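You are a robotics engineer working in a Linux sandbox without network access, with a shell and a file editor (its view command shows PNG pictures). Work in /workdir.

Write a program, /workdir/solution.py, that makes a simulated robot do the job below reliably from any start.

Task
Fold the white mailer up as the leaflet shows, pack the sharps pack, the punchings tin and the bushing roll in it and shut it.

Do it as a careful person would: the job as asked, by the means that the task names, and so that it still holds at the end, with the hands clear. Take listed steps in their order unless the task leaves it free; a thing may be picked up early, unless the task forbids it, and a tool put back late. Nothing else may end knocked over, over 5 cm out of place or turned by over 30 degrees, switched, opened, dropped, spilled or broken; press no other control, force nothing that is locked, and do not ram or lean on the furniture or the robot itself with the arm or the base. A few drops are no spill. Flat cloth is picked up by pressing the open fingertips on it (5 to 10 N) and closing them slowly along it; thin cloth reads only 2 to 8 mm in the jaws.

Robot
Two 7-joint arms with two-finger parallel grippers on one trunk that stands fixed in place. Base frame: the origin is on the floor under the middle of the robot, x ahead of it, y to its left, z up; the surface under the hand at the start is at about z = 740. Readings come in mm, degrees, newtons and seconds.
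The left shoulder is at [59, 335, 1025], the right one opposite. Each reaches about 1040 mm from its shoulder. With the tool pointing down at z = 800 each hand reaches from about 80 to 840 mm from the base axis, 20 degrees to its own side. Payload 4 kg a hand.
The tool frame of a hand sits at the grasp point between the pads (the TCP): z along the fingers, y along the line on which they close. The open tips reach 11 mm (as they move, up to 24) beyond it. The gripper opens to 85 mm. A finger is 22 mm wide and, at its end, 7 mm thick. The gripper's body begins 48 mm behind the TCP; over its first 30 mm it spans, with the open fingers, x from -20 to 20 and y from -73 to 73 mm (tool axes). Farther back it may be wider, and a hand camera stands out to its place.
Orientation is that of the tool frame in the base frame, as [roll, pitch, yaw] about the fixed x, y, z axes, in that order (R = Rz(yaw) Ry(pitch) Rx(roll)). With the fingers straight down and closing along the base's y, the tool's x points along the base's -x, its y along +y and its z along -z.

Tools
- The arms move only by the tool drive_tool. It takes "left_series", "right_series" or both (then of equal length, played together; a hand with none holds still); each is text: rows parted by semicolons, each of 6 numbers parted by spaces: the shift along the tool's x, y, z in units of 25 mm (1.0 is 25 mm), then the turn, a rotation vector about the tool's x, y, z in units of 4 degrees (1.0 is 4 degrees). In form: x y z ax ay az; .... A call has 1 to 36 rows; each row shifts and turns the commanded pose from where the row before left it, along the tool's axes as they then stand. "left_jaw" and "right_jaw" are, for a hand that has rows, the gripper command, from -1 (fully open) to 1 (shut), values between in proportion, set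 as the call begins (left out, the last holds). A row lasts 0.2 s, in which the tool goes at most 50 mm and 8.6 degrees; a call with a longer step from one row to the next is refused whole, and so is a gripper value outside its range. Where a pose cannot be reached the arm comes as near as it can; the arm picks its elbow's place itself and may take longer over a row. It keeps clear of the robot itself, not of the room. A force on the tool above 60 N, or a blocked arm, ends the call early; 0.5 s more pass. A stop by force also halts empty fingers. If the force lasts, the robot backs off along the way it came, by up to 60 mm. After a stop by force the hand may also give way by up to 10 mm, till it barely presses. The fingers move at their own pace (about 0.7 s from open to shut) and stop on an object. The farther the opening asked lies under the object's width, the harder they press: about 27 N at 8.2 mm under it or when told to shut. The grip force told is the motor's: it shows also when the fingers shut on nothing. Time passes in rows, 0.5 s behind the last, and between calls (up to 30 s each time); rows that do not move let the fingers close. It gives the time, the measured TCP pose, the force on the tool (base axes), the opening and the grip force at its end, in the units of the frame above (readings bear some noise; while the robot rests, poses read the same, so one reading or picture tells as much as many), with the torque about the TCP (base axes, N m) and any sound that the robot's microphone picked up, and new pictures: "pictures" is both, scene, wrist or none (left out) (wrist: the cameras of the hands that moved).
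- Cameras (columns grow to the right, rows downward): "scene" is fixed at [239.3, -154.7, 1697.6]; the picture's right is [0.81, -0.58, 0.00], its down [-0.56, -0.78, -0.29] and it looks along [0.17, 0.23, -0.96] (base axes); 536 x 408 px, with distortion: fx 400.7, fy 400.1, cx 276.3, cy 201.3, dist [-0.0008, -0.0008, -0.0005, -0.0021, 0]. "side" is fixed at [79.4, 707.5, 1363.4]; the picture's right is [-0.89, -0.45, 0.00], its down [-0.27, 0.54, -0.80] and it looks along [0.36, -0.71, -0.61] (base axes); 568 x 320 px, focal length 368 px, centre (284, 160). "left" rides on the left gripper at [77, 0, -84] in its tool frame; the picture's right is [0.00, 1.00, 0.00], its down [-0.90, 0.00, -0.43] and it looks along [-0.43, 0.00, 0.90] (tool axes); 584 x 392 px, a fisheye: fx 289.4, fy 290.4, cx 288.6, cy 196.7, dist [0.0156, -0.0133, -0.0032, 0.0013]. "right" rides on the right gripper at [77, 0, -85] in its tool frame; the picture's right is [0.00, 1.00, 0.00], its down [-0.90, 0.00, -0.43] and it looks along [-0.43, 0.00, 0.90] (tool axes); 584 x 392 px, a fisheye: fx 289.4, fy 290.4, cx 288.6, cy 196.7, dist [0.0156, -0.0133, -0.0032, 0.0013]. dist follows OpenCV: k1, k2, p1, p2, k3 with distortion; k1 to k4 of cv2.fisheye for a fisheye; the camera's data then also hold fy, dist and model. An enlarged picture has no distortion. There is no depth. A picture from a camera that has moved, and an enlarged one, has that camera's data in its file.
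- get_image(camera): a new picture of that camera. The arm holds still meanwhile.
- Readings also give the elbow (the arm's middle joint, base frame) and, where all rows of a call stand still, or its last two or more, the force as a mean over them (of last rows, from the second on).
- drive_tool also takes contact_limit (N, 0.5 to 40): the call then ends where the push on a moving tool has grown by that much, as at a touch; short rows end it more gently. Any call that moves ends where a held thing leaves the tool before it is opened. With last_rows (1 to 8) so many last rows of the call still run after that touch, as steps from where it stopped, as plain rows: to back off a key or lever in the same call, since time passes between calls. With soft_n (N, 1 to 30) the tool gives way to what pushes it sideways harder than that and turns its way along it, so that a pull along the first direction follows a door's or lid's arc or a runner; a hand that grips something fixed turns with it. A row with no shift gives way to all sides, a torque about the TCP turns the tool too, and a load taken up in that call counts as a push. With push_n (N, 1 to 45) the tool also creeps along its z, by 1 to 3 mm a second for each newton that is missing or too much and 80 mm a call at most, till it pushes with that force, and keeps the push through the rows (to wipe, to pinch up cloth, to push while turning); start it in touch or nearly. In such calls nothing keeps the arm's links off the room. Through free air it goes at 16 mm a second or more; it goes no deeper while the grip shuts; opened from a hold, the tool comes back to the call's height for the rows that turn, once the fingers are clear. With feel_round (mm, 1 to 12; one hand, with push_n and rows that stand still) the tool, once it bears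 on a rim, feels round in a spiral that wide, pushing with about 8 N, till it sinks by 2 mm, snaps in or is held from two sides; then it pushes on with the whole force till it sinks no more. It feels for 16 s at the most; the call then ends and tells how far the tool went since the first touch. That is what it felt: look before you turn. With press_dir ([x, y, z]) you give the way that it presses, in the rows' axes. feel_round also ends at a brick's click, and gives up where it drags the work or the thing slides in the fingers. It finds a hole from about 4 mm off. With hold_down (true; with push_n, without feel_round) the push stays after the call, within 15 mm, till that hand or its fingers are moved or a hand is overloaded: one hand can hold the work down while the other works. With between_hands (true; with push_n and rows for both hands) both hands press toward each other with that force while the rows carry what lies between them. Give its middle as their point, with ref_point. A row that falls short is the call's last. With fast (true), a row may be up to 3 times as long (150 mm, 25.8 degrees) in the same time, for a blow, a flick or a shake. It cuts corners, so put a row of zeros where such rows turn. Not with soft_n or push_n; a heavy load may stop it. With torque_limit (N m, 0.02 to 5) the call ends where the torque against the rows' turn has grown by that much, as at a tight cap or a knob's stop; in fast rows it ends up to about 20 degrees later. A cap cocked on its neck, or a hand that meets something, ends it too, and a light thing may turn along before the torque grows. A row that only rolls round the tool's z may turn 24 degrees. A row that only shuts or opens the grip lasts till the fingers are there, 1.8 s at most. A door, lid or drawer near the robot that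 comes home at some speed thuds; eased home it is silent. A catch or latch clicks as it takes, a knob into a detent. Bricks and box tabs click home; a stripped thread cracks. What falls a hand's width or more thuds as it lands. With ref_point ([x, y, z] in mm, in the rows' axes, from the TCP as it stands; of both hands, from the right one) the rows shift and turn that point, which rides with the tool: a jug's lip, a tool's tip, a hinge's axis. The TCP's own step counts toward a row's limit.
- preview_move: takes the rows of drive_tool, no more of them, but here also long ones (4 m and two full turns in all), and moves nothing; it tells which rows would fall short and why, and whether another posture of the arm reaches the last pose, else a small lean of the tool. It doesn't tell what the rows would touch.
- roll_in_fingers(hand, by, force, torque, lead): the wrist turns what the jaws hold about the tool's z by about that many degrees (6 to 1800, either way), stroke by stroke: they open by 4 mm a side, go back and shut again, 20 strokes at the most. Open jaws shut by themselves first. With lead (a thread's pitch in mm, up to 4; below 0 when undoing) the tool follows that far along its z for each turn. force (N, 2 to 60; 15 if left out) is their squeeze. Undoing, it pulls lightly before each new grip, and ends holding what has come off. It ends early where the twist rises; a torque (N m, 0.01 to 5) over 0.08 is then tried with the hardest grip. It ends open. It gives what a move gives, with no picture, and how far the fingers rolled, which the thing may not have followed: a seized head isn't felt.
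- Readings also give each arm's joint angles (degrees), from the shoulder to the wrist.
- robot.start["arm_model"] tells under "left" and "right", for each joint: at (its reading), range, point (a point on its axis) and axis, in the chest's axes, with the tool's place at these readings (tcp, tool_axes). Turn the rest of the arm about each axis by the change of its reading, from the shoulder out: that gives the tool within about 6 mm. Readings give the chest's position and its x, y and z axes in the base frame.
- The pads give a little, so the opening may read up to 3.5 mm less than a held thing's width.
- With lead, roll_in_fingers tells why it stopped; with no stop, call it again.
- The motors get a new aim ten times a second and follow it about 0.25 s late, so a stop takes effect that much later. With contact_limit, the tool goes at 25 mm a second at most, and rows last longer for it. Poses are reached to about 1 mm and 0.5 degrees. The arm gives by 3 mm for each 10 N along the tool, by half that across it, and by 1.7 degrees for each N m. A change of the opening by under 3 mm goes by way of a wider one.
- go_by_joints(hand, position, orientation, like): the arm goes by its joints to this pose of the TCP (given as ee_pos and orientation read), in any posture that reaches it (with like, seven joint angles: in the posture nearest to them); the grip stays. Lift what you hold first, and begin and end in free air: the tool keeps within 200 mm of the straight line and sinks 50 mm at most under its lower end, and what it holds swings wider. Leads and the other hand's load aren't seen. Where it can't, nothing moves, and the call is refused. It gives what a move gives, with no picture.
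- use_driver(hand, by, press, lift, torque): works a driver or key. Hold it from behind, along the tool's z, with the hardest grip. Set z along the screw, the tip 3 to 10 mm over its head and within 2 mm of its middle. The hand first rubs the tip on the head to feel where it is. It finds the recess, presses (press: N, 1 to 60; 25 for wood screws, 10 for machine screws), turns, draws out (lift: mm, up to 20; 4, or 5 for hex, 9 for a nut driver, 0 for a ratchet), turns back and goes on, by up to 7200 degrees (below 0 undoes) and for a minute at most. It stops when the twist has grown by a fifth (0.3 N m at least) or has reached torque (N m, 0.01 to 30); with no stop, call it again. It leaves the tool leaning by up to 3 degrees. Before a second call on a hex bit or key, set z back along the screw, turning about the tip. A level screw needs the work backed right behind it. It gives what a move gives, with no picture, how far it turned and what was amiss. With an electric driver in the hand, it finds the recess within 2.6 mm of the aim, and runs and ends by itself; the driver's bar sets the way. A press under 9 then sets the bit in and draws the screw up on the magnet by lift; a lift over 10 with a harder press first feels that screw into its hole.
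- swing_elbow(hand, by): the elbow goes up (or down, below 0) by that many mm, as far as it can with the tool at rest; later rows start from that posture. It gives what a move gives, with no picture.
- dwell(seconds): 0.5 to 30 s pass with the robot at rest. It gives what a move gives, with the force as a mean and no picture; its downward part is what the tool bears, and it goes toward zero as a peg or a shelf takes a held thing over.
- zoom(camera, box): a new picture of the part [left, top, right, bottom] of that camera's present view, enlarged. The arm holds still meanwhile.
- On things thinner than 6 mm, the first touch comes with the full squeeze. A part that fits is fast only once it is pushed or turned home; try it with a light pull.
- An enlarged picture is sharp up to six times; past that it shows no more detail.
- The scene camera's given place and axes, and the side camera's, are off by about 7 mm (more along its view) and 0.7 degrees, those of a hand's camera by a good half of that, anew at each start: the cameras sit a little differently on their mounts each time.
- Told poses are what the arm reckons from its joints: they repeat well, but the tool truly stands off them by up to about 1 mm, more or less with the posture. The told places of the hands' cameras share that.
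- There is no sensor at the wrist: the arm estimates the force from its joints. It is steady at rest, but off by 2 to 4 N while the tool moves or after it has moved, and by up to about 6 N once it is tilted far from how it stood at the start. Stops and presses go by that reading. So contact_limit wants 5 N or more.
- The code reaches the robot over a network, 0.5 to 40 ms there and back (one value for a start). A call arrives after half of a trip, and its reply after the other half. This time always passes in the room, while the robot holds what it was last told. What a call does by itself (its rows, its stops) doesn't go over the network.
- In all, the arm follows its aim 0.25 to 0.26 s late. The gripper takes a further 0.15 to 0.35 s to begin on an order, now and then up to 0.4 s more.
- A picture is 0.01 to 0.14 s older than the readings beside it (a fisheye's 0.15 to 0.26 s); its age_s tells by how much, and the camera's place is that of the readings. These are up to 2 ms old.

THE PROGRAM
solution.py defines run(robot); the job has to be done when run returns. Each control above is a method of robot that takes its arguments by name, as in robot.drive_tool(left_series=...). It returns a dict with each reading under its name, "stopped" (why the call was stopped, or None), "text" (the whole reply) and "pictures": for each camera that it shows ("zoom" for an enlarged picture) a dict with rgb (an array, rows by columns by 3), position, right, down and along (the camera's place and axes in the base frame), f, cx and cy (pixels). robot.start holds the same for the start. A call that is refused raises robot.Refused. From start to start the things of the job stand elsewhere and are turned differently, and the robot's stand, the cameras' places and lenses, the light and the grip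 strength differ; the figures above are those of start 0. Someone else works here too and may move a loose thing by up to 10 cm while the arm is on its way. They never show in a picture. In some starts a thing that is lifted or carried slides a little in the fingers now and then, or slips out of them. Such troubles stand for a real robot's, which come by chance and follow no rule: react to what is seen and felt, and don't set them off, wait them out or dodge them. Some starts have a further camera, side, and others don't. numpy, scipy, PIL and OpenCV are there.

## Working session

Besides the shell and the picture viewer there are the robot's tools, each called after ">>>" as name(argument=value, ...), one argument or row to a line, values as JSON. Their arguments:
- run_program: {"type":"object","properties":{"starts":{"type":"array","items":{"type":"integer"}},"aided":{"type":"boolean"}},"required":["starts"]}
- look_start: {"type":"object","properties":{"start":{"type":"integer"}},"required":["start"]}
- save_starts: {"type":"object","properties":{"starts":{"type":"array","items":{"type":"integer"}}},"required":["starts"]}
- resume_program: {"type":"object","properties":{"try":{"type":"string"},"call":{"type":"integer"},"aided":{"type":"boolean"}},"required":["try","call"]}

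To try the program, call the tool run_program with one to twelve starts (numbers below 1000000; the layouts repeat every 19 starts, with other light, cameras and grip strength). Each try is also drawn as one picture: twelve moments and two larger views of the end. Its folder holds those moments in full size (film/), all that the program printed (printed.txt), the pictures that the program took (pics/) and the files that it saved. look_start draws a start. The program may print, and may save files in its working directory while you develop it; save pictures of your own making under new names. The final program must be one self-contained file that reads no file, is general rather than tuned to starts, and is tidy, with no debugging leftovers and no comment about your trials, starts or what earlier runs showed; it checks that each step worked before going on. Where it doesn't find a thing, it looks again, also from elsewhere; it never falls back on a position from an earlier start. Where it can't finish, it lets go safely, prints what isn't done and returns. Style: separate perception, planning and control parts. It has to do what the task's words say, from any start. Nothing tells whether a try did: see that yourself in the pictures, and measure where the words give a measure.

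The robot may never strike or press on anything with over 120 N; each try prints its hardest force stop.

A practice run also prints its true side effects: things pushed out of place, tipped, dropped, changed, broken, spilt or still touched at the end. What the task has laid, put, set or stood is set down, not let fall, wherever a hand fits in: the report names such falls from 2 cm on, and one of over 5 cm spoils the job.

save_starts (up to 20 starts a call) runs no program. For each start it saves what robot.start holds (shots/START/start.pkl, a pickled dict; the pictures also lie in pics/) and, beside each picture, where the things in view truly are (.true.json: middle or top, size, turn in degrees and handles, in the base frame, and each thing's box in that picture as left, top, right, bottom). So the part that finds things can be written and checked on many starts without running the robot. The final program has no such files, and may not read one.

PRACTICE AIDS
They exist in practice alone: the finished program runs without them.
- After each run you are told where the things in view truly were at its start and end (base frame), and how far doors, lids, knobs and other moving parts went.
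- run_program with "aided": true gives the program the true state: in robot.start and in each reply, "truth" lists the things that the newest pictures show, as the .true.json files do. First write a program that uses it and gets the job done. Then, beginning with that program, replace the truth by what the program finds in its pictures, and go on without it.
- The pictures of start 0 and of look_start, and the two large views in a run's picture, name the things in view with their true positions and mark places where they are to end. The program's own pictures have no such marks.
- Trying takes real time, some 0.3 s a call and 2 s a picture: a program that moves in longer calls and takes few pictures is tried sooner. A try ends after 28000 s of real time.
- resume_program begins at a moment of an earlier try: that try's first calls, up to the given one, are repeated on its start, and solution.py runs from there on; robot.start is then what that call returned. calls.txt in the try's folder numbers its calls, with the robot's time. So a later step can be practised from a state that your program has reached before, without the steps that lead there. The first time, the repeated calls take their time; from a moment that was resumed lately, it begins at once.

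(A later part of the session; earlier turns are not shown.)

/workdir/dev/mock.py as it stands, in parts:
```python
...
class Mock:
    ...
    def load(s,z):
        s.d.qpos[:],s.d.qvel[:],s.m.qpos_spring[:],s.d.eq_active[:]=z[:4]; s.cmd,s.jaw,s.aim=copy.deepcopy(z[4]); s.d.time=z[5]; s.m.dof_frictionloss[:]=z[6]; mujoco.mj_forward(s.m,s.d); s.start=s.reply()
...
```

```bash
cd /workdir; cat src/d_control.py; cat dev/lib0.py
```

```text
# ---------------------------------------------------------------------------------------------
# Control
# ---------------------------------------------------------------------------------------------


class Trouble(Exception):
    """A step did not work."""


class Slipped(Trouble):
    """What the fingers held has left them."""


def interpolate(paths, step):
    """Splits the hands' paths into equally many rows of at most this length and 8 degrees."""
    rows = {hand: [] for hand in paths}
    for k in range(1, max(len(path) for path in paths.values())):
        legs = {}
        for hand, path in paths.items():
            a, b = path[min(k - 1, len(path) - 1)], path[min(k, len(path) - 1)]
            legs[hand] = a, b.position - a.position, rotvec_of(a.axes.T @ b.axes)
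        count = int(np.ceil(max(max(norm(shift) / step, norm(swing) / 8, 1) for _, shift, swing in legs.values())))
        for hand, (a, shift, swing) in legs.items():
            rows[hand] += [Pose(a.position + t * shift, a.axes @ turn(t * swing))
                           for t in np.arange(1, count + 1) / count]
    return rows


def series_text(poses):
    rows = [(*(a.axes.T @ (b.position - a.position) / 25), *(rotvec_of(a.axes.T @ b.axes) / 4))
            for a, b in zip(poses, poses[1:])]
    return ";".join(" ".join(f"{value:.5f}" for value in row) for row in rows)


class Hands:
    """Moves the arms through absolute poses and keeps track of what they were last told."""

    STIFFNESS = vec(1.5, 1.5, 2.6)                    # N/mm at the fingertips
    POSTURE = [-10, 30, -40, 85, 18, 72, 55]          # elbow up, wrist in the middle of its range

    def __init__(self, robot):
        self.robot, self.reading = robot, robot.start
        self.aim = {hand: self.pose(hand) for hand in SIDES}
        self.trail = {hand: [] for hand in SIDES}     # the way back to where the hand was last clear
        self.pressing = {}                            # the pose from which a hand began to press
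        self.clicked = False

    def pose(self, hand):
        axes = Rotation.from_euler("xyz", self.reading[f"{hand}_orientation"], degrees=True).as_matrix()
        return Pose(vec(*self.reading[f"{hand}_ee_pos"]), axes)

    def force(self, hand):
        return vec(*self.reading[f"{hand}_contact_force"])

    def width(self, hand):
        return self.reading[f"{hand}_width"]

    def note(self, reading):
        self.reading = reading
        self.clicked |= "click" in reading["text"]

    def take_posture(self, hand, pose):
        orientation = Rotation.from_matrix(pose.axes).as_euler("xyz", degrees=True)
        self.note(self.robot.go_by_joints(hand=hand, position=pose.position.tolist(),
                                          orientation=orientation.tolist(), like=self.POSTURE))
        self.mark_clear(hand)

    def mark_clear(self, hand):
        """The hand stands in free air: it need never back out farther than to here."""
        self.aim[hand], self.trail[hand] = self.pose(hand), []

    def move(self, hand, path, opening=None, **options):
        return self.move_together({hand: path}, {} if opening is None else {hand: opening}, **options)

    def move_together(self, paths, openings=None, step=40.0, touch=None, carrying=False):
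        """Follows the paths at `step` mm a row. With `touch` (N) it ends at a touch and gives True."""
        rows = interpolate({hand: [self.aim[hand], *path] for hand, path in paths.items()}, step)
        while any(rows.values()):
            order = {f"{hand}_series": series_text([self.aim[hand], *poses[:36]]) for hand, poses in rows.items()}
            for hand, opening in (openings or {}).items():
                order[f"{hand}_jaw"] = float(np.clip(1 - opening / 42.5, -1, 1))
            if touch:
                order["contact_limit"] = touch
            self.note(self.robot.drive_tool(**order))
            text = self.reading["text"]
            stopped = self.reading["stopped"] or text.partition("out of reach")[2].partition("\n")[0]
            row = re.search(r"row (\d+)", stopped)
            done = min(int(row.group(1)) if row else 36, *(len(poses) for poses in rows.values()))
            for hand, poses in rows.items():
                self.trail[hand] += [self.aim[hand], *poses[:done - 1]]
                self.aim[hand], rows[hand] = poses[done - 1], poses[done:]
            if not stopped:
                continue
            wanted, self.aim = self.aim, {hand: self.pose(hand) for hand in SIDES}
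            if "held thing" in stopped:
                if carrying:
                    raise Slipped("it slipped out of the fingers")
                self.move_together({hand: [pose] for hand, pose in wanted.items()}, openings, step=10)
            elif touch and self.reading["stopped"]:
                return True
            else:
                raise Trouble(f"an arm could not go on ({stopped.strip(', ')})")
        return False

    def grip(self, hand, opening):
        """Sets the jaws, waits for them and gives the opening that they reach."""
        self.move(hand, [self.aim[hand]] * 2, opening)
        return self.width(hand)

    def wait(self, seconds):
        self.note(self.robot.dwell(seconds=seconds))

    def press(self, hand, push):
        """From just over a surface, bears on it with this force and stays so."""
        self.pressing[hand], free = self.aim[hand], self.force(hand)
        self.move(hand, [raised(self.aim[hand], push[2] / self.STIFFNESS[2] - HOVER)], step=6)
        for _ in range(3):
            excess = self.force(hand) - free + push
            if np.all(np.abs(excess) < (1.5, 1.5, 4)):
                break
            self.move(hand, [shifted(self.aim[hand], np.clip(excess / self.STIFFNESS, -8, 8))], step=6)
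        if self.force(hand)[2] - free[2] < -0.4 * push[2]:
            raise Trouble("the pressing finger found nothing under it")

    def lift_off(self, hand, height=0.0):
        if hand in self.pressing:
            self.move(hand, [self.pressing.pop(hand)], step=8)
            self.move(hand, [raised(self.aim[hand], height)])

    def back_out(self, hand):
        """Goes back the way that the hand came."""
        self.pressing.pop(hand, None)
        self.move(hand, self.trail[hand][::-1])
        self.mark_clear(hand)


import numpy as np, cv2, json, pickle
from scipy.spatial.transform import Rotation as Rot
np.set_printoptions(precision=1, suppress=True, linewidth=200)
def rpy(a): return Rot.from_euler('xyz', a, degrees=True).as_matrix()
def rv(v): return Rot.from_rotvec(np.radians(v)).as_matrix()
def rlog(R): return np.degrees(Rot.from_matrix(R).as_rotvec())
def Rx(a): return rv([a,0,0])
def Ry(a): return rv([0,a,0])
def Rz(a): return rv([0,0,a])
def V(*a): return np.array(a, float)
DOWN = rpy([180, 0, 180])
LOG = open('log.txt', 'w')
def log(*a): print(*a, file=LOG, flush=True)
def cam(az):
    """tool down, camera (tool x) toward azimuth az"""
    return Rz(az) @ np.diag([1., -1, -1])
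TIP = V(0, 0, 24)
SH = {'front wall':'F','back wall':'B','lid':'lid','tuck flap':'tuck','left front ear':'LFe','left back ear':'LBe','right front ear':'RFe','right back ear':'RBe',
 'left outer wall':'Lo','left wall top':'Lt','left inner wall':'Li','right outer wall':'Ro','right wall top':'Rt','right inner wall':'Ri','left lid wing':'Lw','right lid wing':'Rw'}
class Bot:
    def __init__(s, robot):
        s.r = robot; s.last = robot.start; s.T = {}; s.n = 0
        s.cmd = {h: s.pose(h) for h in ('left', 'right')}
        s.note(s.last); s.O = np.zeros(3); s.M = np.eye(3)
    def note(s, r):
        for t in r.get('truth', []): s.T[t['name']] = t
    sg = 1
    def frame(s, sg=None):
        s.sg = sg or s.sg; s.A, s.H = ('right','left')[::s.sg]
        m = s.T['white mailer']; s.O = V(m['centre'][0], m['centre'][1], 740); s.M = Rz(m['yaw'])@np.diag([s.sg,1,1])
    def pose(s, h):
        return np.array(s.last[h+'_ee_pos'], float), rpy(s.last[h+'_orientation'])
    def W(s, p, R, ref=TIP):
        R = s.M @ R
        return s.O + s.M @ np.array(p, float) - R @ ref, R@np.diag([1,s.sg,1])
    def tip(s, h, ref=TIP):
        p, R = s.pose(h); return s.M.T @ (p + R @ ref - s.O)
    def sync(s, h): s.cmd[h] = s.pose(h)
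    def move(s, step=40, turn=8, **kw):
        kw = {{'w':s.A,'h':s.H,'wj':s.A+'_jaw','hj':s.H+'_jaw'}.get(k,k): (float(np.clip(1-v/42.5,-1,1)) if k in ('wj','hj') else v) for k,v in kw.items()}
        goals = {h: kw.pop(h) for h in ('left', 'right') if h in kw}
        goals = {h: [s.cmd[h]] + (g if isinstance(g, list) else [g]) for h, g in goals.items()}
        K = max(len(g) for g in goals.values()); path = {h: [s.cmd[h]] for h in goals}
        for g in goals.values(): g += [g[-1]] * (K - len(g))
        for k in range(1, K):
            n = max(max(1, int(np.ceil(np.linalg.norm(g[k][0]-g[k-1][0])/step)), int(np.ceil(np.linalg.norm(rlog(g[k-1][1].T@g[k][1]))/turn))) for g in goals.values())
            for h, g in goals.items():
                (p0, R0), (p, R) = g[k-1], g[k]; w = rlog(R0.T@R)
                path[h] += [(p0 + (p-p0)*i/n, R0@rv(w*i/n)) for i in range(1, n+1)]
        N = len(next(iter(path.values()))) - 1
        a = 0
        while a < N:
            e = min(N, a+36); k2 = dict(kw); keep = dict(s.cmd)
            for h, P in path.items():
                Q = [s.cmd[h]]+P[a+1:e+1]
                k2[h+'_series'] = ';'.join(' '.join('%.5f' % x for x in [*(Q[i][1].T@(Q[i+1][0]-Q[i][0])/25), *(rlog(Q[i][1].T@Q[i+1][1])/4)]) for i in range(len(Q)-1))
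                s.cmd[h] = P[e]
            s.last = s.r.drive_tool(**k2); s.note(s.last); s.n += 1
            extra = [l for l in s.last['text'].split('\n') if not l.startswith(('time_s','left_','right_','chest','left joints','right joints'))]
            if extra: log('   !!', extra)
            if 'out of reach' in s.last['text']: raise SystemExit
            if s.last['stopped']:
                for h in ('left','right'): s.sync(h)
                if 'held thing' not in s.last['stopped']: log('STOP',s.last['stopped']); raise SystemExit
                e = a+int(s.last['stopped'].split('row ')[1].split()[0])
                s.move(**{h: path[h][e] if h in path else keep[h] for h in ('left','right')}, step=8)
            a = e
        return s.last
    def show(s, tag='', hands=('left','right')):
        log(s.n, tag, *['%s %s F%s w%.1f' % (h[0], s.tip(h), s.M.T@s.last[h+'_contact_force'], s.last[h+'_width']) for h in hands])
    def zoom(s, camera, p=(0,30,30), r=200):
        c = s.cams[camera]; d = s.O + s.M@np.array(p,float) - c['position']; z = d@c['along']
        x, y, k = c['cx']+c['f']*(d@c['right'])/z, c['cy']+c['f']*(d@c['down'])/z, c['f']*r/z
        H, W = c['rgb'].shape[:2]; s.n += 1
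        return s.r.zoom(camera=camera, box=[int(max(0,x-k)), int(max(0,y-k*H/W)), int(min(W,x+k)), int(min(H,y+k*H/W))])
    def state(s, tag='', cams=('side',), p=(0,30,30), r=200):
        if type(s.r).__name__ == 'Mock':
            s.r.snap(tag); z = s.r.reply(); s.note(z); m = s.T['white mailer']
            log(s.n, '#', tag, 't%.0f' % z['time_s'], m['centre'], m['yaw'], m['tilt'], ' '.join('%s=%.0f' % (v, s.T['white mailer '+k]['now']) for k, v in SH.items() if abs(s.T['white mailer '+k]['now'])>1.5)); return
        if not hasattr(s, 'cams'):
            s.cams = dict(s.r.start.get('pictures') or {})
            for c in ('scene','side'):
                if c not in s.cams: s.cams[c] = s.r.get_image(camera=c)['pictures'][c]; s.n += 1
        T = {}; p = V(*p)*[s.sg*s.sg,1,1]
        for c in cams:
            if c in ('left','right'): z = s.r.get_image(camera=c); s.n += 1
            else: z = s.zoom(c, p, r)
            s.note(z); T.update({t['name']: t for t in z.get('truth', [])})
        m = T.get('white mailer', {})
        old = s.__dict__.setdefault('old', {}); new = {v: round(T['white mailer '+k]['now']) for k, v in SH.items() if 'white mailer '+k in T}; new['P'] = (m.get('centre'), m.get('yaw'), m.get('tilt'))
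        log('   #', tag, ' '.join('%s=%s' % kv for kv in new.items() if old.get(kv[0], 0) != kv[1])); old.update(new)
```

```bash
cd /workdir; cat dev/st.py; cat dev/real.py; cat dev/last.sh; cat dev/t1.py; cat dev/col.py; cat dev/mont.py
```

```text
def cs(a): return np.cos(np.radians(a)), np.sin(np.radians(a))
def U(az): return V(*cs(az), 0)
def lean(phi, toward, az):
    """camera toward az, wrist leaning phi degrees toward azimuth `toward`"""
    return rv(phi*U(toward+90)) @ cam(az)
def low(R):
    """tool point of the lowest part of the closed tips"""
    z = R[2]; return V(-11*np.clip(z[0]*20,-1,1), -7*np.clip(z[1]*20,-1,1), 24)
def force(b,h): return b.M.T@b.last[h+'_contact_force']
def shift(b,h,d): return b.cmd[h][0]+b.M@np.array(d,float), b.cmd[h][1]
def hold(b, h, x, y, R, f=36, pre=(0,0), z=70):
    b.move(**{h:[b.W([x,y,z],R,low(R)), b.W([x,y,7],R,low(R))], h+'_jaw':1}); F0=force(b,h); b.cmd[h+'0']=b.cmd[h]
    b.move(**{h:shift(b,h,[0,0,-4.2-f/2.6])}, step=6)
    for i in range(3):
        e=force(b,h)-F0-V(-pre[0],-pre[1],f)
        if np.abs(e/[1.5,1.5,4]).max()<1: break
        b.move(**{h:shift(b,h,e/[1.5,1.5,2.6])}, step=6)
    b.show('hold',[h])
def release(b,h,z=70):
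    b.move(**{h:b.cmd[h+'0']},step=8); b.move(**{h:shift(b,h,[0,0,z])})
def edge_lift(b, h, hinge, out, L, top, R, ref, pre=11):
    u = U(out); P = lambda r,z: b.W(V(*hinge,0)+u*r+V(0,0,z), R, ref)
    b.move(**{h:[P(L+7,40),P(L+7,8)], h+'_jaw':1})
    b.move(**{h:[P(L+6,-.3),P(L,-.7),P(L-pre,-1.8)]}, step=6); b.show('push',[h])
    b.move(**{h:[P((L-pre)*cs(a)[0],(L-pre/3)*cs(a)[1]) for a in range(4,top+1,4)]}); b.show('lifted',[h])
    b.move(**{h:[P(L+5,L*cs(top)[1]-3)]}, step=15)
def about(pt, R, pose):
    pt = np.array(pt, float); return pt + R@(pose[0]-pt), R@pose[1]
def home(b):
    if type(b.r).__name__ != 'Mock':
        for h, s in (('left',1),('right',-1)):
            p, R = V(b.O[0], b.O[1]+s*190, 950), Rz(-90)@cam(90-90*s)
            b.last = b.r.go_by_joints(hand=h, position=list(p), orientation=list(Rot.from_matrix(R).as_euler('xyz', degrees=True)), like=[-10,30,-40,85,18,72,55]); b.sync(h); log(b.last[h+'_joint angles'])
def front(b):
    W=b.W; RL=lean(30,120,90); RR=lean(0,0,270); E=V(-11,0,24); X=25
    b.move(left=W([-60,40,120],lean(20,120,60)),right=W([120,-100,120],cam(240)),left_jaw=1,right_jaw=1)
    hold(b,'left',0,15,RL,pre=(0,-4))
    P=lambda y,z,R=RR: W([X,y,z],R,E)
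    b.move(right=P(-124,40)); b.state('f',('right',)); b.frame()
    edge_lift(b,'right',(X,-59),-90,57.8,64,RR,E); b.state('lift',('right',)); b.frame()
    b.move(right=[P(-121,14)],step=15)
    Q=lambda a,r=47: P(-59-r*cs(a)[0]-1.4*cs(a)[1],1.4+r*cs(a)[1]-1.4*cs(a)[0])
    b.move(right=[P(-59-53*cs(a)[0],58*cs(a)[1]-11) for a in range(27,91,9)]+[Q(a) for a in range(99,160,7)]); b.r.dwell(seconds=8); b.show('over'); b.state('over',('side','right'))
    b.move(right=[Q(a) for a in (120,100,80,70)]+[P(-100,70)]); b.state('off',('side','right'))
def rev(b):
    W=b.W; RR=cam(270); E=V(11,0,24); X=45
    Q=lambda a,r=50: W([X,-59-r*cs(a)[0]+1.4*cs(a)[1],1.4+r*cs(a)[1]+1.4*cs(a)[0]],RR,E)
    b.move(right=[Q(95,70),Q(95)])
    for a in (70,60,50,35,15):
        b.move(right=[Q(t) for t in range(90,a-1,-5)]); b.show('rev',['right']); b.state('rev',('right',))
        b.move(right=[Q(t) for t in range(a,96,10)]); b.state('rest',('right',))
def wing(b):
    W=b.W; RL=lean(30,120,90)
    release(b,'left'); b.move(left=[W([-35,150,70],lean(25,180,90))],right=[W([140,-60,120],cam(240)),W([160,188,80],cam(180))])
    hold(b,'left',-25,185,lean(25,180,90),pre=(4,0))
    b.state('held',('right',)); b.frame()
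    edge_lift(b,'right',(82.2,188),0,47.8,76,cam(180),V(11,0,24),pre=10); b.state('wing',('right',))
def wing_pose(w, back=0, lid=0, off=0, beta=10):
    u = U(beta); R = np.column_stack([U(beta+90), V(0,0,-1), -u])
    P = (V(100,172,1.4)+u*off, R)
    P = about((82.2,0,1.4), Ry(-w), P); P = about((0,117,1.4), Rx(lid), P)
    return about((0,59,1.4), Rx(back), P)
def back(b):
    b.frame(); W=b.W
    RL=lean(17,-90,-85)
    release(b,'left'); b.move(left=[W([-60,80,90],cam(0)),W([-20,-24,80],RL)],right=W([190,220,90],cam(180)))
    hold(b,'left',-10,-32,RL)
    b.move(right=W(*wing_pose(48,off=45)),right_jaw=0.25); b.state('before',('right',)); b.frame()
    b.move(right=W(*wing_pose(48,off=4)),step=15); b.show('in',['right'])
    b.move(right=[b.cmd['right']]*3,right_jaw=1); b.show('pinch',['right']); b.state('pinch',p=(80,170,30),r=120)
    K=lambda t: W(*wing_pose(np.interp(t,[0,20,90],[48,45,0]),t,np.interp(t,[90,156],[0,-64]),4))
    b.move(right=[K(t) for t in range(6,91,6)]); b.show('90'); b.state('90',('side','right'),p=(30,50,80))
    b.move(right=[K(t) for t in range(96,157,5)]); b.r.dwell(seconds=8); b.show('146'); b.state('146',('side','right'),p=(30,50,80))
    b.move(right=[W(*wing_pose(0,t,np.interp(t,[90,138],[-32,-50]),4)) for t in range(138,89,-8)])
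    b.move(right=[b.cmd['right']]*2,right_jaw=0.25); b.move(right=W(*wing_pose(0,90,-32,60))); b.state('off',('side','right'),p=(30,50,80))
def ear(b, t, top=157):
    """t=-1 front, +1 back"""
    W=b.W; R=lean(66 if t>0 else 15,0,180); w=34; z=18 if t>0 else 22
    def P(x,y,w=w,dz=0):   # leading corner of the inner finger's pad; y measured inward from the wall
        lead=V(11,0,24-drop(w)) if t<0 else V(11,0,24-drop(w))
        return W([90+x,t*(59-y+w/2),z+dz+22*abs(R[2,0])],R,lead)
    arc=lambda a,r: P(r*cs(a)[0]+1.4*cs(a)[1], r*cs(a)[1]-(9 if a<80 else 0))
    if t>0: b.move(w=[P(110,-48,dz=70),P(70,-48,dz=10),P(36,-48)],wj=w)
    else: b.move(w=[P(38,-46,dz=60),P(38,-46)],wj=w)
    b.move(w=[arc(a,r) for a,r in ((-15,39),(10,38),(35,37),(55,36),(75,35),(90,27))]+[P(-10,28),P(-30,30)],step=12); b.show('swept'); b.state('swept',(b.A,))
    y=30*np.tan(np.radians(180-top))+1.5; w2=y+1.4
    b.move(w=[P(-30,y,w2)]); b.move(w=[P(-30,y,w2)]*2,wj=w2); b.r.dwell(seconds=4); b.show('pinch'); b.state('pinch',(b.A,))
    b.move(w=[P(-30,y,w2)]*2,wj=w); b.move(w=[P(-28,32),P(-10,33),P(0,33),P(25,33),P(80,30,dz=60)],step=15); b.state('ear',(b.A,))
def drop(w): return 57.2-np.sqrt(57.5**2-(w/2-5.7)**2)
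def side_hold(b,pre=(0,0)):
    RL=lean(30,180,0); b.move(h=b.W([-50,-5,110],RL),hj=0); hold(b,b.H,-25,0,RL,pre=pre)
def earsR(b):
    b.frame(1); release(b,'left',90); side_hold(b); b.state('held',('side',)); b.frame()
    ear(b,1); b.move(w=b.W([190,-40,110],lean(30,0,180))); ear(b,-1)
def swap(b,sg):
    release(b,b.H,100); b.frame(sg); b.move(w=b.W([190,-40,110],lean(30,0,180))); side_hold(b); b.state('held',(b.A,)); b.frame()
def earsL(b):
    b.frame(1); swap(b,-1); ear(b,-1); ear(b,1)
def FA(b,p,tilt,w,out=0,x=0):
    R=lean(tilt,0,AZ); s=-np.sign(R[0,1]); return b.W(p,R,V(x,s*(w/2+out),24-drop(w)))
def lift(b):
    P=lambda x,y,z: FA(b,[x,y,z],0,0,7,-11); h=b.A; z=b.last
    b.move(w=[b.W([200,-20,100],lean(20,0,220)),P(160,-64,50),P(160,-64,8)],wj=0); b.show('free',[h])
    b.move(w=[P(160,-62,-.3),P(158,-53,-.5)],step=6); b.show('side',[h])
    b.move(w=[P(151,-53,-.7),P(145,-53,-1.8)],step=6); b.show('push',[h]); b.state('push',(h,))
    for A in ((4,8),(12,16),(20,24,28),(32,36,40,44,48)):
        b.move(w=[P(93.2+52*cs(a)[0],-53,55*cs(a)[1]) for a in A]); b.show('lift',[h]); b.state('lift',(h,))
    b.move(w=[P(140,-62,36),P(150,-85,40)],step=12); b.state('rest',(h,))
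def chain(o,phi,r,n=0):
    """point r along the inner wall, n off its outer face's side"""
    d=lambda a: V(cs(a)[0],0,cs(a)[1])
    return V(93.2,0,1.4)+58*d(o)+6.9*d(o+phi/2)+r*d(o+phi)+n*d(o+phi-90)
AZ=270
def roll(b):
    W=b.W; w=52
    A=lambda *a: FA(b,*a)
    b.move(w=[A([215,-80,45],30,0,7),A([222,0,35],45,0,7),A([212,0,20],45,0,7)])
    b.move(w=[A(chain(o,0,54.3)-[9,0,14],45,0,7) for o in (18,26,34,42,50,58,66)],step=15); b.show('under',[b.A]); b.state('under',(b.A,))
    b.move(w=[A(chain(o,0,35,1.4),40,0,7) for o in (60,45)]+[A(chain(35,0,30,1.4),30,w,7)]); b.move(w=[b.cmd[b.A]]*3,wj=w)
    K=[(45,0,30),(60,0,30),(75,0,30),(90,0,30),(90,15,30),(90,30,30),(90,45,30)]
    b.move(w=[A(chain(o,p,26,1.4),t,w,7) for o,p,t in K],step=15); b.show('up'); b.state('up',(b.A,))
    b.move(w=[A(chain(90,p,r,1.4),30,w,7) for p,r in ((55,30),(65,35),(72,40))],step=15); b.show('up'); b.state('up',(b.A,))
    b.move(w=[A(chain(90,p,35,1.4),t,w) for p,t in ((82,28),(92,28),(100,24))],step=15); b.show('flat'); b.state('flat',(b.A,'side'))
    for p,t in ((112,16),(124,8),(136,2),(148,0)):
        c=chain(90,p,36,1.4); w=(94.6-c[0])/cs(t)[0]
        b.move(w=[A(c,t,w)]*2,wj=w); b.show('r%d'%p,[b.A])
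    b.state('',(b.A,))
def lock(b):
    A=lambda *a: FA(b,*a)
    for w,z in ((24,27),(18,25),(13,25),(8,26),(0,27)):
        b.move(w=[A([94.6-max(w,11),0,z],0,max(w,11))]*2,wj=w); tab(b,'w%d'%w)
    for i in range(3):
        w=b.last[b.A+'_width']
        if w<10.7: break
        b.move(w=[b.cmd[b.A]]*2,wj=w-1); tab(b,'ease'); b.move(w=[b.cmd[b.A]]*2,wj=0); tab(b,'again')
    b.move(w=[b.cmd[b.A]]*2,wj=22); P=lambda z: b.W([88.5,0,z],cam(AZ))
    b.move(w=P(72)); b.move(w=[P(72),P(68),P(66)],wj=0); tab(b,'above')
    for z in (60,57,54,51): b.move(w=P(z)); tab(b,'press')
    b.move(w=P(90)); tab(b,'off')
def lockL(b): b.frame(-1); lock(b)
def lockR(b): b.frame(1); lock(b)
def liftL(b): b.frame(-1); lift(b)
def rollL(b): b.frame(-1); roll(b)
def liftR(b): b.frame(-1); b.move(w=b.W([150,-20,130],lean(20,0,200))); swap(b,1); lift(b)
def rollR(b): b.frame(1); roll(b)
STAGES=['home','front','wing','back','earsR','earsL','liftL','rollL','lockL','liftR','rollR','lockR']
def tab(b,tag=''):
    z=b.r.get_image(camera=b.H); b.note(z); n='white mailer '+('right' if b.sg>0 else 'left')
    o,t,i=[b.T[n+k]['now'] for k in (' outer wall',' wall top',' inner wall')]
    p=V(93.2,1.4)+58*V(*cs(o))+6.9*V(*cs(o+t))+57.4*V(*cs(o+t+i)); h=b.A; z=b.last
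    log(tag,'t%.1f'%z['time_s'],o,t,i,'tab',p,'tip',b.tip(h),'F',force(b,h),'w',z[h+'_width'],'g',z[h+'_gripper_force'])
def x1(b):
    b.frame(1); A=lambda *a: FA(b,*a)
    for w,z in ((24,26),(18,26),(13,26),(9,26),(0,26),(8,26),(0,26),(12,26),(0,26),(16,26),(0,26),(20,26)):
        b.move(w=[A([94.6-max(w,13),0,z],0,max(w,13))]*2,wj=w); tab(b,'w%d'%w)
def lidf(L,B=85):
    c,s=cs(L); return V(0,59+58*cs(B)[0],1.4+58*cs(B)[1]), V(0,-s,c), V(0,-c,-s)
def wfold(b,L=-27,beta=50,top=162):
    W=b.W; H,s,n=lidf(L); H=H+[82.2,0,0]; X=V(1,0,0); cb,sb=cs(beta)
    def ori(w):
        d=X*cs(w)[0]+n*cs(w)[1]; z=-(d*sb+s*cb); x=-d*cb+s*sb; return d,np.column_stack([x,np.cross(z,x),z])
    def G(w,off=0):
        d,R=ori(w); return W(H+26*d+68*s-off*R[:,2],R)
    b.move(w=[G(0,90)],wj=60); b.state('before',(b.A,)); b.move(w=[G(0)],step=25)
    b.move(w=[G(0)]*2,wj=0); b.show('pinch',[b.A])
    b.move(w=[G(a) for a in range(8,121,8)]); b.show('turned'); b.state('turned',(b.A,b.H))
    b.move(w=[G(a) for a in range(112,55,-8)]); b.move(w=[G(56)]*2,wj=38); b.move(w=[G(56,60)]); b.state('rest',(b.A,b.H))
    R=ori(0)[1]; sy=np.sign(R[:,1]@n)
    P=lambda x,y,w=38: W(H+x*X+y*n+70*s,R,V(11,sy*w/2,24-drop(w)))
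    b.move(w=[P(70,50),P(55,25)])
    b.move(w=[P(20,25),P(10,29),P(0,30),P(-12,28),P(-30,26)],step=12); b.show('swept',[b.A]); b.state('swept',(b.A,))
    y=30*np.tan(np.radians(180-top))+1.5; w2=y+1.4
    b.move(w=[P(-30,y,w2)]); b.move(w=[P(-30,y,w2)]*2,wj=w2); b.r.dwell(seconds=4); b.show('pinch',[b.A]); b.state('pinch',(b.A,))
    b.move(w=[P(-30,y,w2)]*2,wj=38); b.move(w=[P(-28,32),P(-10,34),P(0,34),P(25,34),P(70,34)],step=15); b.state('wing',(b.A,b.H))
def wingR(b): b.frame(1); b.move(w=b.W([140,20,150],lean(20,0,220))); wfold(b)
def wingL(b): b.frame(1); swap(b,-1); wfold(b)
STAGES+=['wingR','wingL']
def tuck(b,L=-30,beta=55):
    b.frame(-1); W=b.W; H,s,n=lidf(L); H=H+114.7*s; X=V(1,0,0); cb,sb=cs(beta)
    def G(T,off=0):
        t=s*cs(T)[0]+n*cs(T)[1]; z=-(X*sb+t*cb); x=-X*cb+t*sb
        return W(H+33*t+5*X-off*z,np.column_stack([x,np.cross(z,x),z]))
    p,R=G(0,90)
    b.move(w=[shift(b,b.A,s*120),G(0,80)],wj=60); b.move(w=[G(0)],step=25); b.move(w=[G(0)]*2,wj=0); b.show('pinch',[b.A])
    b.move(w=[G(a) for a in range(8,105,8)]); b.show('turned'); b.state('turned',(b.A,'side')); log(b.last['left_joint angles'])
    b.move(w=[G(a) for a in range(96,47,-8)]); b.move(w=[G(48)]*2,wj=38); b.move(w=[G(48,70)]); b.state('rest',(b.A,'side'))
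    b.move(w=W([190,-20,200],lean(20,0,270))); release(b,b.H,130)
def pack(b):
    b.frame(1); W=b.W; h='right'; b.move(w=W([170,-60,130],cam(180)))
    for name,wd,x,y in (('sharps pack',38,0,2),('punchings tin',48,-22,-17),('bushing roll',44,26,-17)):
        b.note(b.r.get_image(camera='scene')); t=b.T[name]; p=b.M.T@(V(*t['centre'])-b.O); az=t['yaw']-b.T['white mailer']['yaw']
        az=(az-90)%180+90 if wd==38 else 200; az2=180 if wd==38 else 270
        P=lambda x,y,z,az,w=wd: W([x,y,z],cam(az),V(0,0,24-drop(w)))
        b.move(w=[P(p[0],p[1],130,az)],wj=wd+24); b.r.get_image(camera=h); F0=force(b,h); b.move(w=[P(p[0],p[1],4,az)])
        b.move(w=[b.cmd[h]]*2,wj=0); b.move(w=[P(p[0],p[1],100,az)]); b.show(name,[h]); log(F0)
        b.move(w=[P(170,-50,100,az2),P(x,y-15,100,az2),P(x,y,75,az2)]); b.move(w=[P(x,y,12,az2)],step=25); b.show('in',[h])
        b.move(w=[P(x,y,6,az2)]); b.show('down',[h]); b.move(w=[b.cmd[h]]*2,wj=wd+6); b.show('open',[h])
        if wd==38:
            b.move(w=[P(x,y,32,az2)]); b.move(w=[P(x,y,32,az2,0),P(x,y,32,az2,0),P(x,y,32,az2,0),P(x,-28,30,az2,0)],wj=0); b.move(w=[P(x,-28,14,az2,0),P(x,3,12,az2,0),P(x,-2,14,az2,0)],step=10); b.show('pushed',[h])
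        if wd==48:
            b.move(w=[P(x,y,32,az2)]); b.move(w=[P(x,y,32,az2,0)]*3+[P(x+38,y,30,az2,0)],wj=0); b.move(w=[P(x+38,y,11,az2,0),P(-12,y,11,az2,0),P(-5,y,14,az2,0)],step=10); b.show('pushed',[h])
        b.move(w=[shift(b,h,[0,0,90]),P(x,-30,110,az2)]); b.state('',(h,)); log([(n,b.M.T@(V(*b.T[n]['centre'])-b.O)) for n in ('sharps pack','punchings tin','bushing roll')])
        b.move(w=[P(170,-50,120,az2)])
def rim(b):
    b.frame(1); b.move(right=b.W([170,-60,130],cam(180))); W=b.W; h='left'; R=lean(25,180,180); ref=V(-6,0,24-drop(80)); P=lambda z: W([-94.6,0,z],R,ref)
    b.move(left=[W([-150,0,150],lean(25,180,0)),W([-150,0,150],lean(25,180,90)),W([-140,0,120],R,ref),W([-105,0,75],R,ref),P(66)],hj=80); b.cmd[h+'0']=b.cmd[h]; b.show('above',[h]); F0=force(b,h)
    b.move(left=P(51),step=6)
    for i in range(3):
        e=force(b,h)-F0-V(0,0,30)
        if np.abs(e/[1.5,1.5,4]).max()<1: break
        b.move(**{h:shift(b,h,e/[1.5,1.5,2.6])}, step=6)
    b.show('hold',[h]); b.state('rim',(h,'side'))
def shut(b,r=30,x=10):
    b.frame(1); W=b.W; R=lean(25,0,180); h='right'; w=46
    def K(L,T):
        H,s,n=lidf(L,84); _,t,m=lidf(L+T)
        return W(H+114.7*s+r*t-(1.4+3.5*abs(t[2]))*m+[x,0,0],R,V(-11,-w/2-3.5,24-drop(w)))
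    b.move(w=[W([150,-40,150],R),W([150,150,190],R),(K(-42,45)[0]+b.M@V(120,0,0),K(-42,45)[1]),K(-42,45)],wj=w); b.state('behind',('side','left'))
    b.move(w=[K(L,48) for L in range(-30,11,10)]); b.show('10'); b.state('10',('side','left'))
    b.move(w=[K(L,50) for L in range(15,51,5)]); b.show('50'); b.state('50',('side','left'))
    b.move(w=[K(L,T) for L,T in ((51,60),(52,70),(53,80),(55,90),(57,100))]); b.show('57'); b.state('57',('side','left'))
    for L,T in ((62,102),(66,102),(70,100),(73,98)):
        b.move(w=[K(L,T)]); b.show(str(L)); b.state('',('side','left'))
STAGES+=['tuck','pack','rim','shut']
def fin(b):
    b.frame(1); W=b.W
    b.move(w=shift(b,'right',[0,-4,-1])); b.show('more'); b.state('',('left',))
    b.move(w=shift(b,'right',[0,0,50]),step=10); b.state('off',('left',)); release(b,'left')
    b.move(left=W([-200,-50,200],cam(180)),right=W([60,-120,120],lean(25,270,230))); b.state('clear',('right','scene'))
    b.r.dwell(seconds=20); b.state('later',('right','side'))
STAGES+=['fin']
# usage: real.py [from=RUNDIR] stage...   builds solution.py
import sys,pickle,glob
a=sys.argv[1:]; src=open('/workdir/dev/lib0.py').read()+open('/workdir/dev/st.py').read(); fn=None
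if a[0].startswith('from='):
    d,st=a.pop(0)[5:].split(':'); fn=glob.glob(f'/workdir/runs/{d}*/{st}.pkl')[0]; print('resume',fn.split('/')[3],'call',pickle.load(open(fn,'rb'))['n'])
src+=f'''
class Count:
    def __init__(s, r): s._r=r; s.n=0; s.start=r.start; s.Refused=r.Refused
    def __getattr__(s, k):
        def f(**kw): s.n+=1; return getattr(s._r,k)(**kw)
        return f
def run(robot):
    c=Count(robot); b=Bot(c)
    if {fn!r}:
        z=pickle.load(open({fn!r},'rb')); c.n=z['n']; b.cmd=z['cmd']; b.T=z['T']; b.cams=z['cams']; b.last=z['last']
    else: b.cams=dict(robot.start['pictures'])
    b.frame()
    for st in {a!r}:
        try: globals()[st](b)
        except SystemExit: log(b.last['left_joint angles'],b.last['right_joint angles']); return
        log('==',st,c.n,'t',b.last['time_s'],[np.round(b.last[h+'_joint angles']).astype(int).tolist() for h in ('left','right')])
        pickle.dump(dict(n=c.n,cmd=b.cmd,T=b.T,cams=b.cams,last=b.last),open(st+'.pkl','wb'))
'''
open('/workdir/solution.py','w').write(src)
R=$(ls -d /workdir/runs/* | tail -1); echo $R; cat $R/log.txt; cat $R/printed.txt | tail -20
import sys,pickle,time; sys.path.insert(0,'dev'); from col import truth
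exec(open('src/a_geometry.py').read()+open('src/b_perception.py').read())
np.set_printoptions(precision=1,suppress=True,linewidth=200)
for s in range(19):
    st=pickle.load(open(f'shots/{s}/start.pkl','rb')); T=truth(s)
    class R:
        start=st
        def get_image(s,camera): return st
    e=Eyes(R()); t=time.time(); V=e.look(st,['scene','left','right']); m=e.search(V,Mailer(x=450,y=100),np.arange(-180,180,4.)); t1=time.time()
    f=e.fit(V,m,dict(x=20,y=20,yaw=5),(16,12,8,5,3,2,2),True); t2=time.time(); w=T['white mailer']; err=lambda m:vec(m['x'],m['y'],m['yaw'])-[*w['centre'][:2],w['yaw']]
    d=e.desk(V,f.mailer); cx,cy=T.get('care kit case',{'centre':[517,-295]})['centre'][:2]; o=[]
    for it in ITEMS:
        sp,q=e.find(V,it,vec((d.near+d.far)/2,(d.left+d.right)/2),vec(d.far-d.near+60,d.left-d.right+20)/2,2.5); o.append('%.0f/%.2f'%(norm(sp.xy-T[it.name]['centre'][:2]),q))
    print(s,err(m),err(f.mailer),'%.2f %d'%f[1:],(np.array(d)-[cx,cx,cy,cy]).astype(int),*o,'%.1f %.1f %.1f'%(t1-t,t2-t1,time.time()-t2))
import json,glob,pickle,numpy as np,cv2
np.set_printoptions(precision=2,suppress=True,linewidth=200)
def proj(c,P):
    q=(np.array(P,float)-c['position'])@np.array([c['right'],c['down'],c['along']]).T
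    x,y=q[...,0]/q[...,2],q[...,1]/q[...,2]; r2=x*x+y*y; d=c.get('dist')
    if c.get('model')=='fisheye':
        r=np.sqrt(r2); t=np.arctan(r); k=t*(1+d[0]*t**2+d[1]*t**4+d[2]*t**6+d[3]*t**8)/r; x,y=x*k,y*k
    elif d is not None:
        k=1+d[0]*r2+d[1]*r2**2; x,y=x*k+2*d[2]*x*y+d[3]*(r2+2*x*x),y*k+d[2]*(r2+2*y*y)+2*d[3]*x*y
    return np.stack([c['cx']+c['f']*x,c['cy']+c.get('fy',c['f'])*y],-1).astype(np.float32)
def truth(s):
    T={}
    for f in glob.glob(f'shots/{s}/**/*.true.json',recursive=True):
        j=json.load(open(f))
        for t in (j if isinstance(j,list) else j.get('things',j)): T[t['name']]=t
    return T
if __name__=='__main__':
    tiles=[]
    for s in range(19):
        T=truth(s); st=pickle.load(open(f'shots/{s}/start.pkl','rb')); row=[]
        for cam in ('scene','right'):
            c=st['pictures'][cam]
            for n in ('sharps pack','punchings tin','bushing roll'):
                g=np.stack(np.meshgrid(np.arange(-60,60,1.5),np.arange(-60,60,1.5),[8.],indexing='ij'),-1)[:,:,0]+T[n]['centre']
                row.append(cv2.remap(c['rgb'],proj(c,g),None,cv2.INTER_LINEAR))
            f=lambda im:np.log(np.median(im.reshape(-1,3),0)+4.)
            t=f(row[-1]); ch=lambda v:np.array([v[0]-v[1],v[1]-v[2],v[1]])
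            if s%3==0: print(s,cam,c.get('model'),'table',ch(t),'red',ch(f(row[-1][36:44,36:44])-t),'label',ch(f(row[-2][34:46,34:46])-t))
        tiles.append(np.vstack(row))
    cv2.imwrite('dev/m0.png',np.hstack(tiles)[...,::-1])
import sys,cv2,numpy as np
# usage: mont.py out ncols height files...
out,nc,h=sys.argv[1],int(sys.argv[2]),int(sys.argv[3])
ims=[]
for f in sys.argv[4:]:
    im=cv2.imread(f); s=h/im.shape[0]
    im=cv2.resize(im,None,fx=s,fy=s,interpolation=cv2.INTER_AREA if s<1 else cv2.INTER_CUBIC)[:h]
    cv2.putText(im,f.split('/')[-1][:-4],(3,14),0,0.5,(0,0,255),1); ims.append(im)
w=max(i.shape[1] for i in ims)
ims=[np.pad(i,((0,h-i.shape[0]),(0,w-i.shape[1]),(0,0))) for i in ims]
while len(ims)%nc: ims.append(ims[0]*0)
cv2.imwrite(out,np.vstack([np.hstack(ims[i:i+nc]) for i in range(0,len(ims),nc)]))
```

View /workdir/start0/pics/000_scene.png

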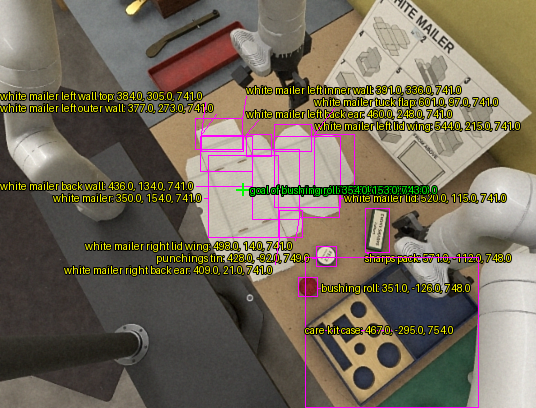

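View /workdir/dev/leaf.png

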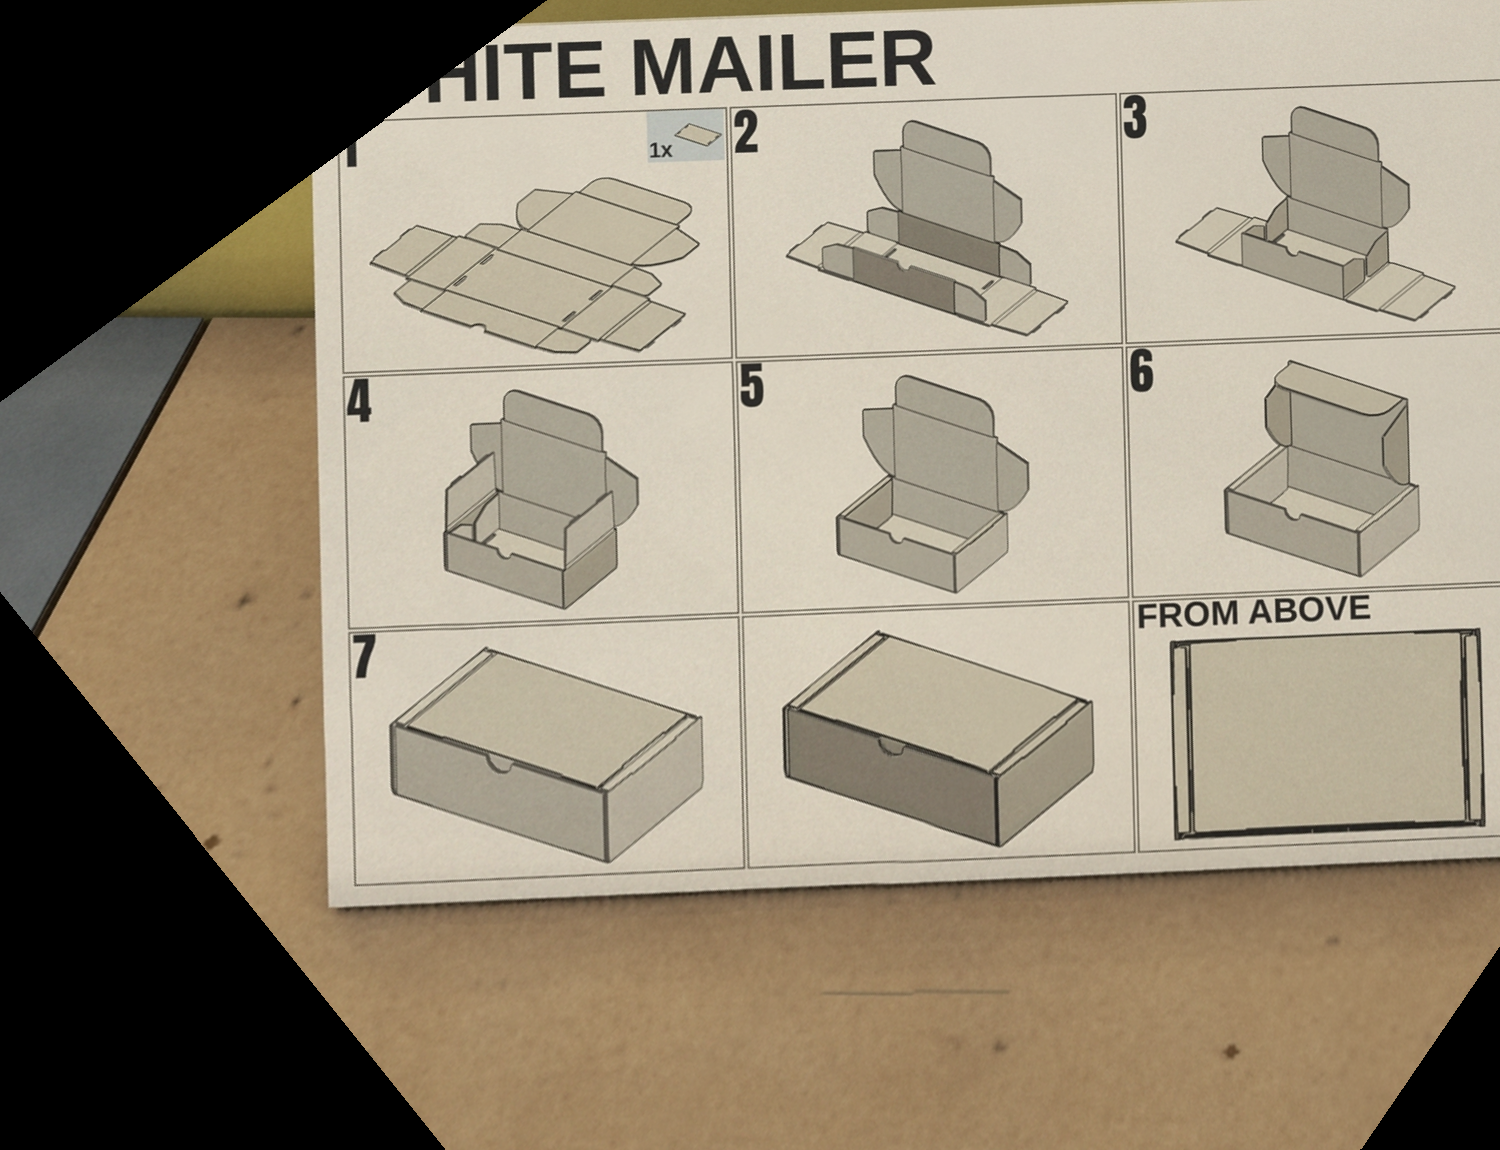

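```bash
cd /workdir; ls runs | tail -5; ls runs/036_start1; cat runs/036_start1/printed.txt | tail -30; nproc; free -g; python - <<'E'
import json
j=json.load(open('shots/1/pics/000_scene.true.json')) if __import__('os').path.exists('shots/1/pics/000_scene.true.json') else None
import glob
print(glob.glob('shots/1/**/*',recursive=True))
E
```

```text
032_start1
033_start1
034_start1
035_start1
036_start1
calls.txt
film
film.png
fin.pkl
log.txt
pics
printed.txt
solution.py
2
               total        used        free      shared  buff/cache   available
Mem:               3           0           3           0           0           3
Swap:              0           0           0
['shots/1/start.pkl', 'shots/1/pics', 'shots/1/pics/000_scene.png', 'shots/1/pics/000_left.json', 'shots/1/pics/000_left.png', 'shots/1/pics/000_side.true.json', 'shots/1/pics/000_scene.json', 'shots/1/pics/000_scene.true.json', 'shots/1/pics/000_right.true.json', 'shots/1/pics/000_right.png', 'shots/1/pics/000_left.true.json', 'shots/1/pics/000_side.json', 'shots/1/pics/000_right.json', 'shots/1/pics/000_side.png']
```

```bash
cd /workdir; df -h . | tail -1; du -sh runs; ls runs/036_start1/pics | head -12; tail -12 runs/036_start1/calls.txt | cut -c1-150; grep -h "#" runs/031*/log.txt | head -30; grep -h "#" runs/032*/log.txt | head; cat runs/035*/log.txt | tail -22; cat runs/036*/log.txt
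```

```text
/dev/vda        252G  1.9G   80G   3% /
463M	runs
399_left.json
399_left.png
401_left.json
401_left.png
403_left.json
403_left.png
408_right.json
408_right.png
409_zoom.json
409_zoom.png
412_right.json
412_right.png
349 423.0 s get_image
350 424.5 s drive_tool
351 424.5 s get_image
352 425.9 s drive_tool
353 427.4 s drive_tool
354 428.3 s drive_tool
355 430.7 s drive_tool
356 430.7 s get_image
357 430.7 s zoom
358 451.2 s dwell
359 451.3 s get_image
360 451.3 s zoom
   # before F=87 B=86 lid=-31 RFe=90 RBe=90 Li=93 Ro=90 Rt=86 Ri=93 Rw=12 P=([435.0, 153.0, 741.0], -84.0, 0)
   # turned lid=-25 LBe=90 Lo=90 Lt=86 Rw=120 P=([434.0, 153.0, 741.0], -85.0, 0)
   # rest B=85 lid=-26 Rw=56 P=([435.0, 153.0, 741.0], -84.0, 0)
   # swept lid=-29 Rw=133
   # pinch lid=-22 Rw=164
   # wing lid=-25 Rw=96
   # held 
   # before 
   # turned B=86 lid=-24 Lw=120 P=([434.0, 153.0, 741.0], -84.0, 0)
   # rest Lw=56 P=([435.0, 153.0, 741.0], -84.0, 0)
   # swept lid=-30 Lw=132
   # pinch lid=-24 Lw=160
   # wing Lw=93
   # turned F=87 B=84 lid=-25 tuck=104 RFe=90 Lo=90 Li=93 Ro=90 Rt=86 Ri=93 Lw=93 Rw=96 P=([435.0, 153.0, 741.0], -84.0, 0)
   # rest B=85 tuck=50 Lt=86
   #  F=91 lid=-28 LFe=90 Rw=82 P=([593.0, 123.0, 741.0], -141.0, 0)
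   #  
3 above l [-94.5   0.6  53.2] F[-1.2 -0.5 -0.1] w80.3
5 hold l [-94.6   1.6  45.8] F[-1.1 -0.9 26.9] w83.5
   # rim F=87 B=85 lid=-26 LFe=90 LBe=90 RFe=90 Lo=90 Lt=86 Li=93 Rt=86 Lw=93 P=([434.0, 152.0, 742.0], -84.0, 0)
== rim 322 t 408.2 [[-24, 36, -19, 123, -33, 28, -57], [11, 39, -50, 97, 34, 61, 24]]
   # behind tuck=50 Rw=96
11 10 l [-94.5   1.7  45.4] F[-1.  -2.4 24.2] w83.5 r [ -2.2  48.7 194.1] F[0.5 1.1 0.3] w46.1
   # 10 lid=11 tuck=56
14 50 l [-94.5   1.7  45.4] F[-0.4 -2.3 24.6] w83.5 r [ -2.2 -25.6 132.7] F[-1.6  0.9  2.7] w46.1
   # 50 B=89 lid=44 tuck=71 P=([434.0, 152.0, 741.0], -84.0, 0)
17 57 l [-94.5   1.7  45.3] F[-0.3 -2.1 24.8] w83.5 r [ -3.8 -23.6 101.4] F[-0.2 -5.6  6.4] w47.3
   # 57 lid=58 tuck=98
20 62 l [-94.5   1.7  45.3] F[-0.7 -1.8 24.2] w83.5 r [ -4.  -24.6  91.4] F[-1.4 -5.4  7.1] w47.6
   #  lid=69 tuck=96 P=([435.0, 152.0, 741.0], -84.0, 0)
   !! ['stopped in row 1 (right hand): the held thing left the tool; the commanded pose is now the measured one']
24 66 l [-94.6   1.   44.9] F[-1.5 -2.5 29.7] w84.1 r [ -3.8 -25.4  83.3] F[-3.8 -4.8  7.7] w46.4
   #  lid=78 tuck=92
27 70 l [-94.8   1.1  44.8] F[-1.5 -2.6 29.8] w84.1 r [ -3.3 -27.1  73.8] F[-4.8 -1.6  6.6] w46.4
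   #  lid=86 tuck=89
30 73 l [-94.8   1.1  44.8] F[-1.3 -2.2 30.1] w84.1 r [ -1.5 -27.   66.9] F[-2.3 -1.6  3.9] w46.1
   #  lid=93 tuck=85
== shut 347 t 422.2 [[-24, 35, -19, 124, -34, 27, -57], [14, 54, -50, 94, 37, 33, 23]]
1 more l [-94.9   0.1  44.6] F[-1.4 -2.2 29.5] w84.1 r [ -1.2 -30.8  65.2] F[-1.3  2.   3.5] w46.1
   #  F=87 lid=94 tuck=84 LFe=90 LBe=90 Lo=90 Lt=86 Li=93 Rt=86 Lw=93 Rw=96 P=([435.0, 152.0, 741.0], -84.0, 0)
   # off P=([435.0, 152.0, 742.0], -84.0, 0)
   !! ['stopped in row 3 (left hand): the held thing left the tool; the commanded pose is now the measured one']
   # clear RFe=90 RBe=90 Ro=90 Ri=93 P=([434.0, 151.0, 741.0], -84.0, 0)
   # later 
== fin 360 t 430.7 [[-9, 6, -6, 117, 0, 57, -93], [44, 36, -42, 108, 62, 55, 25]]
```

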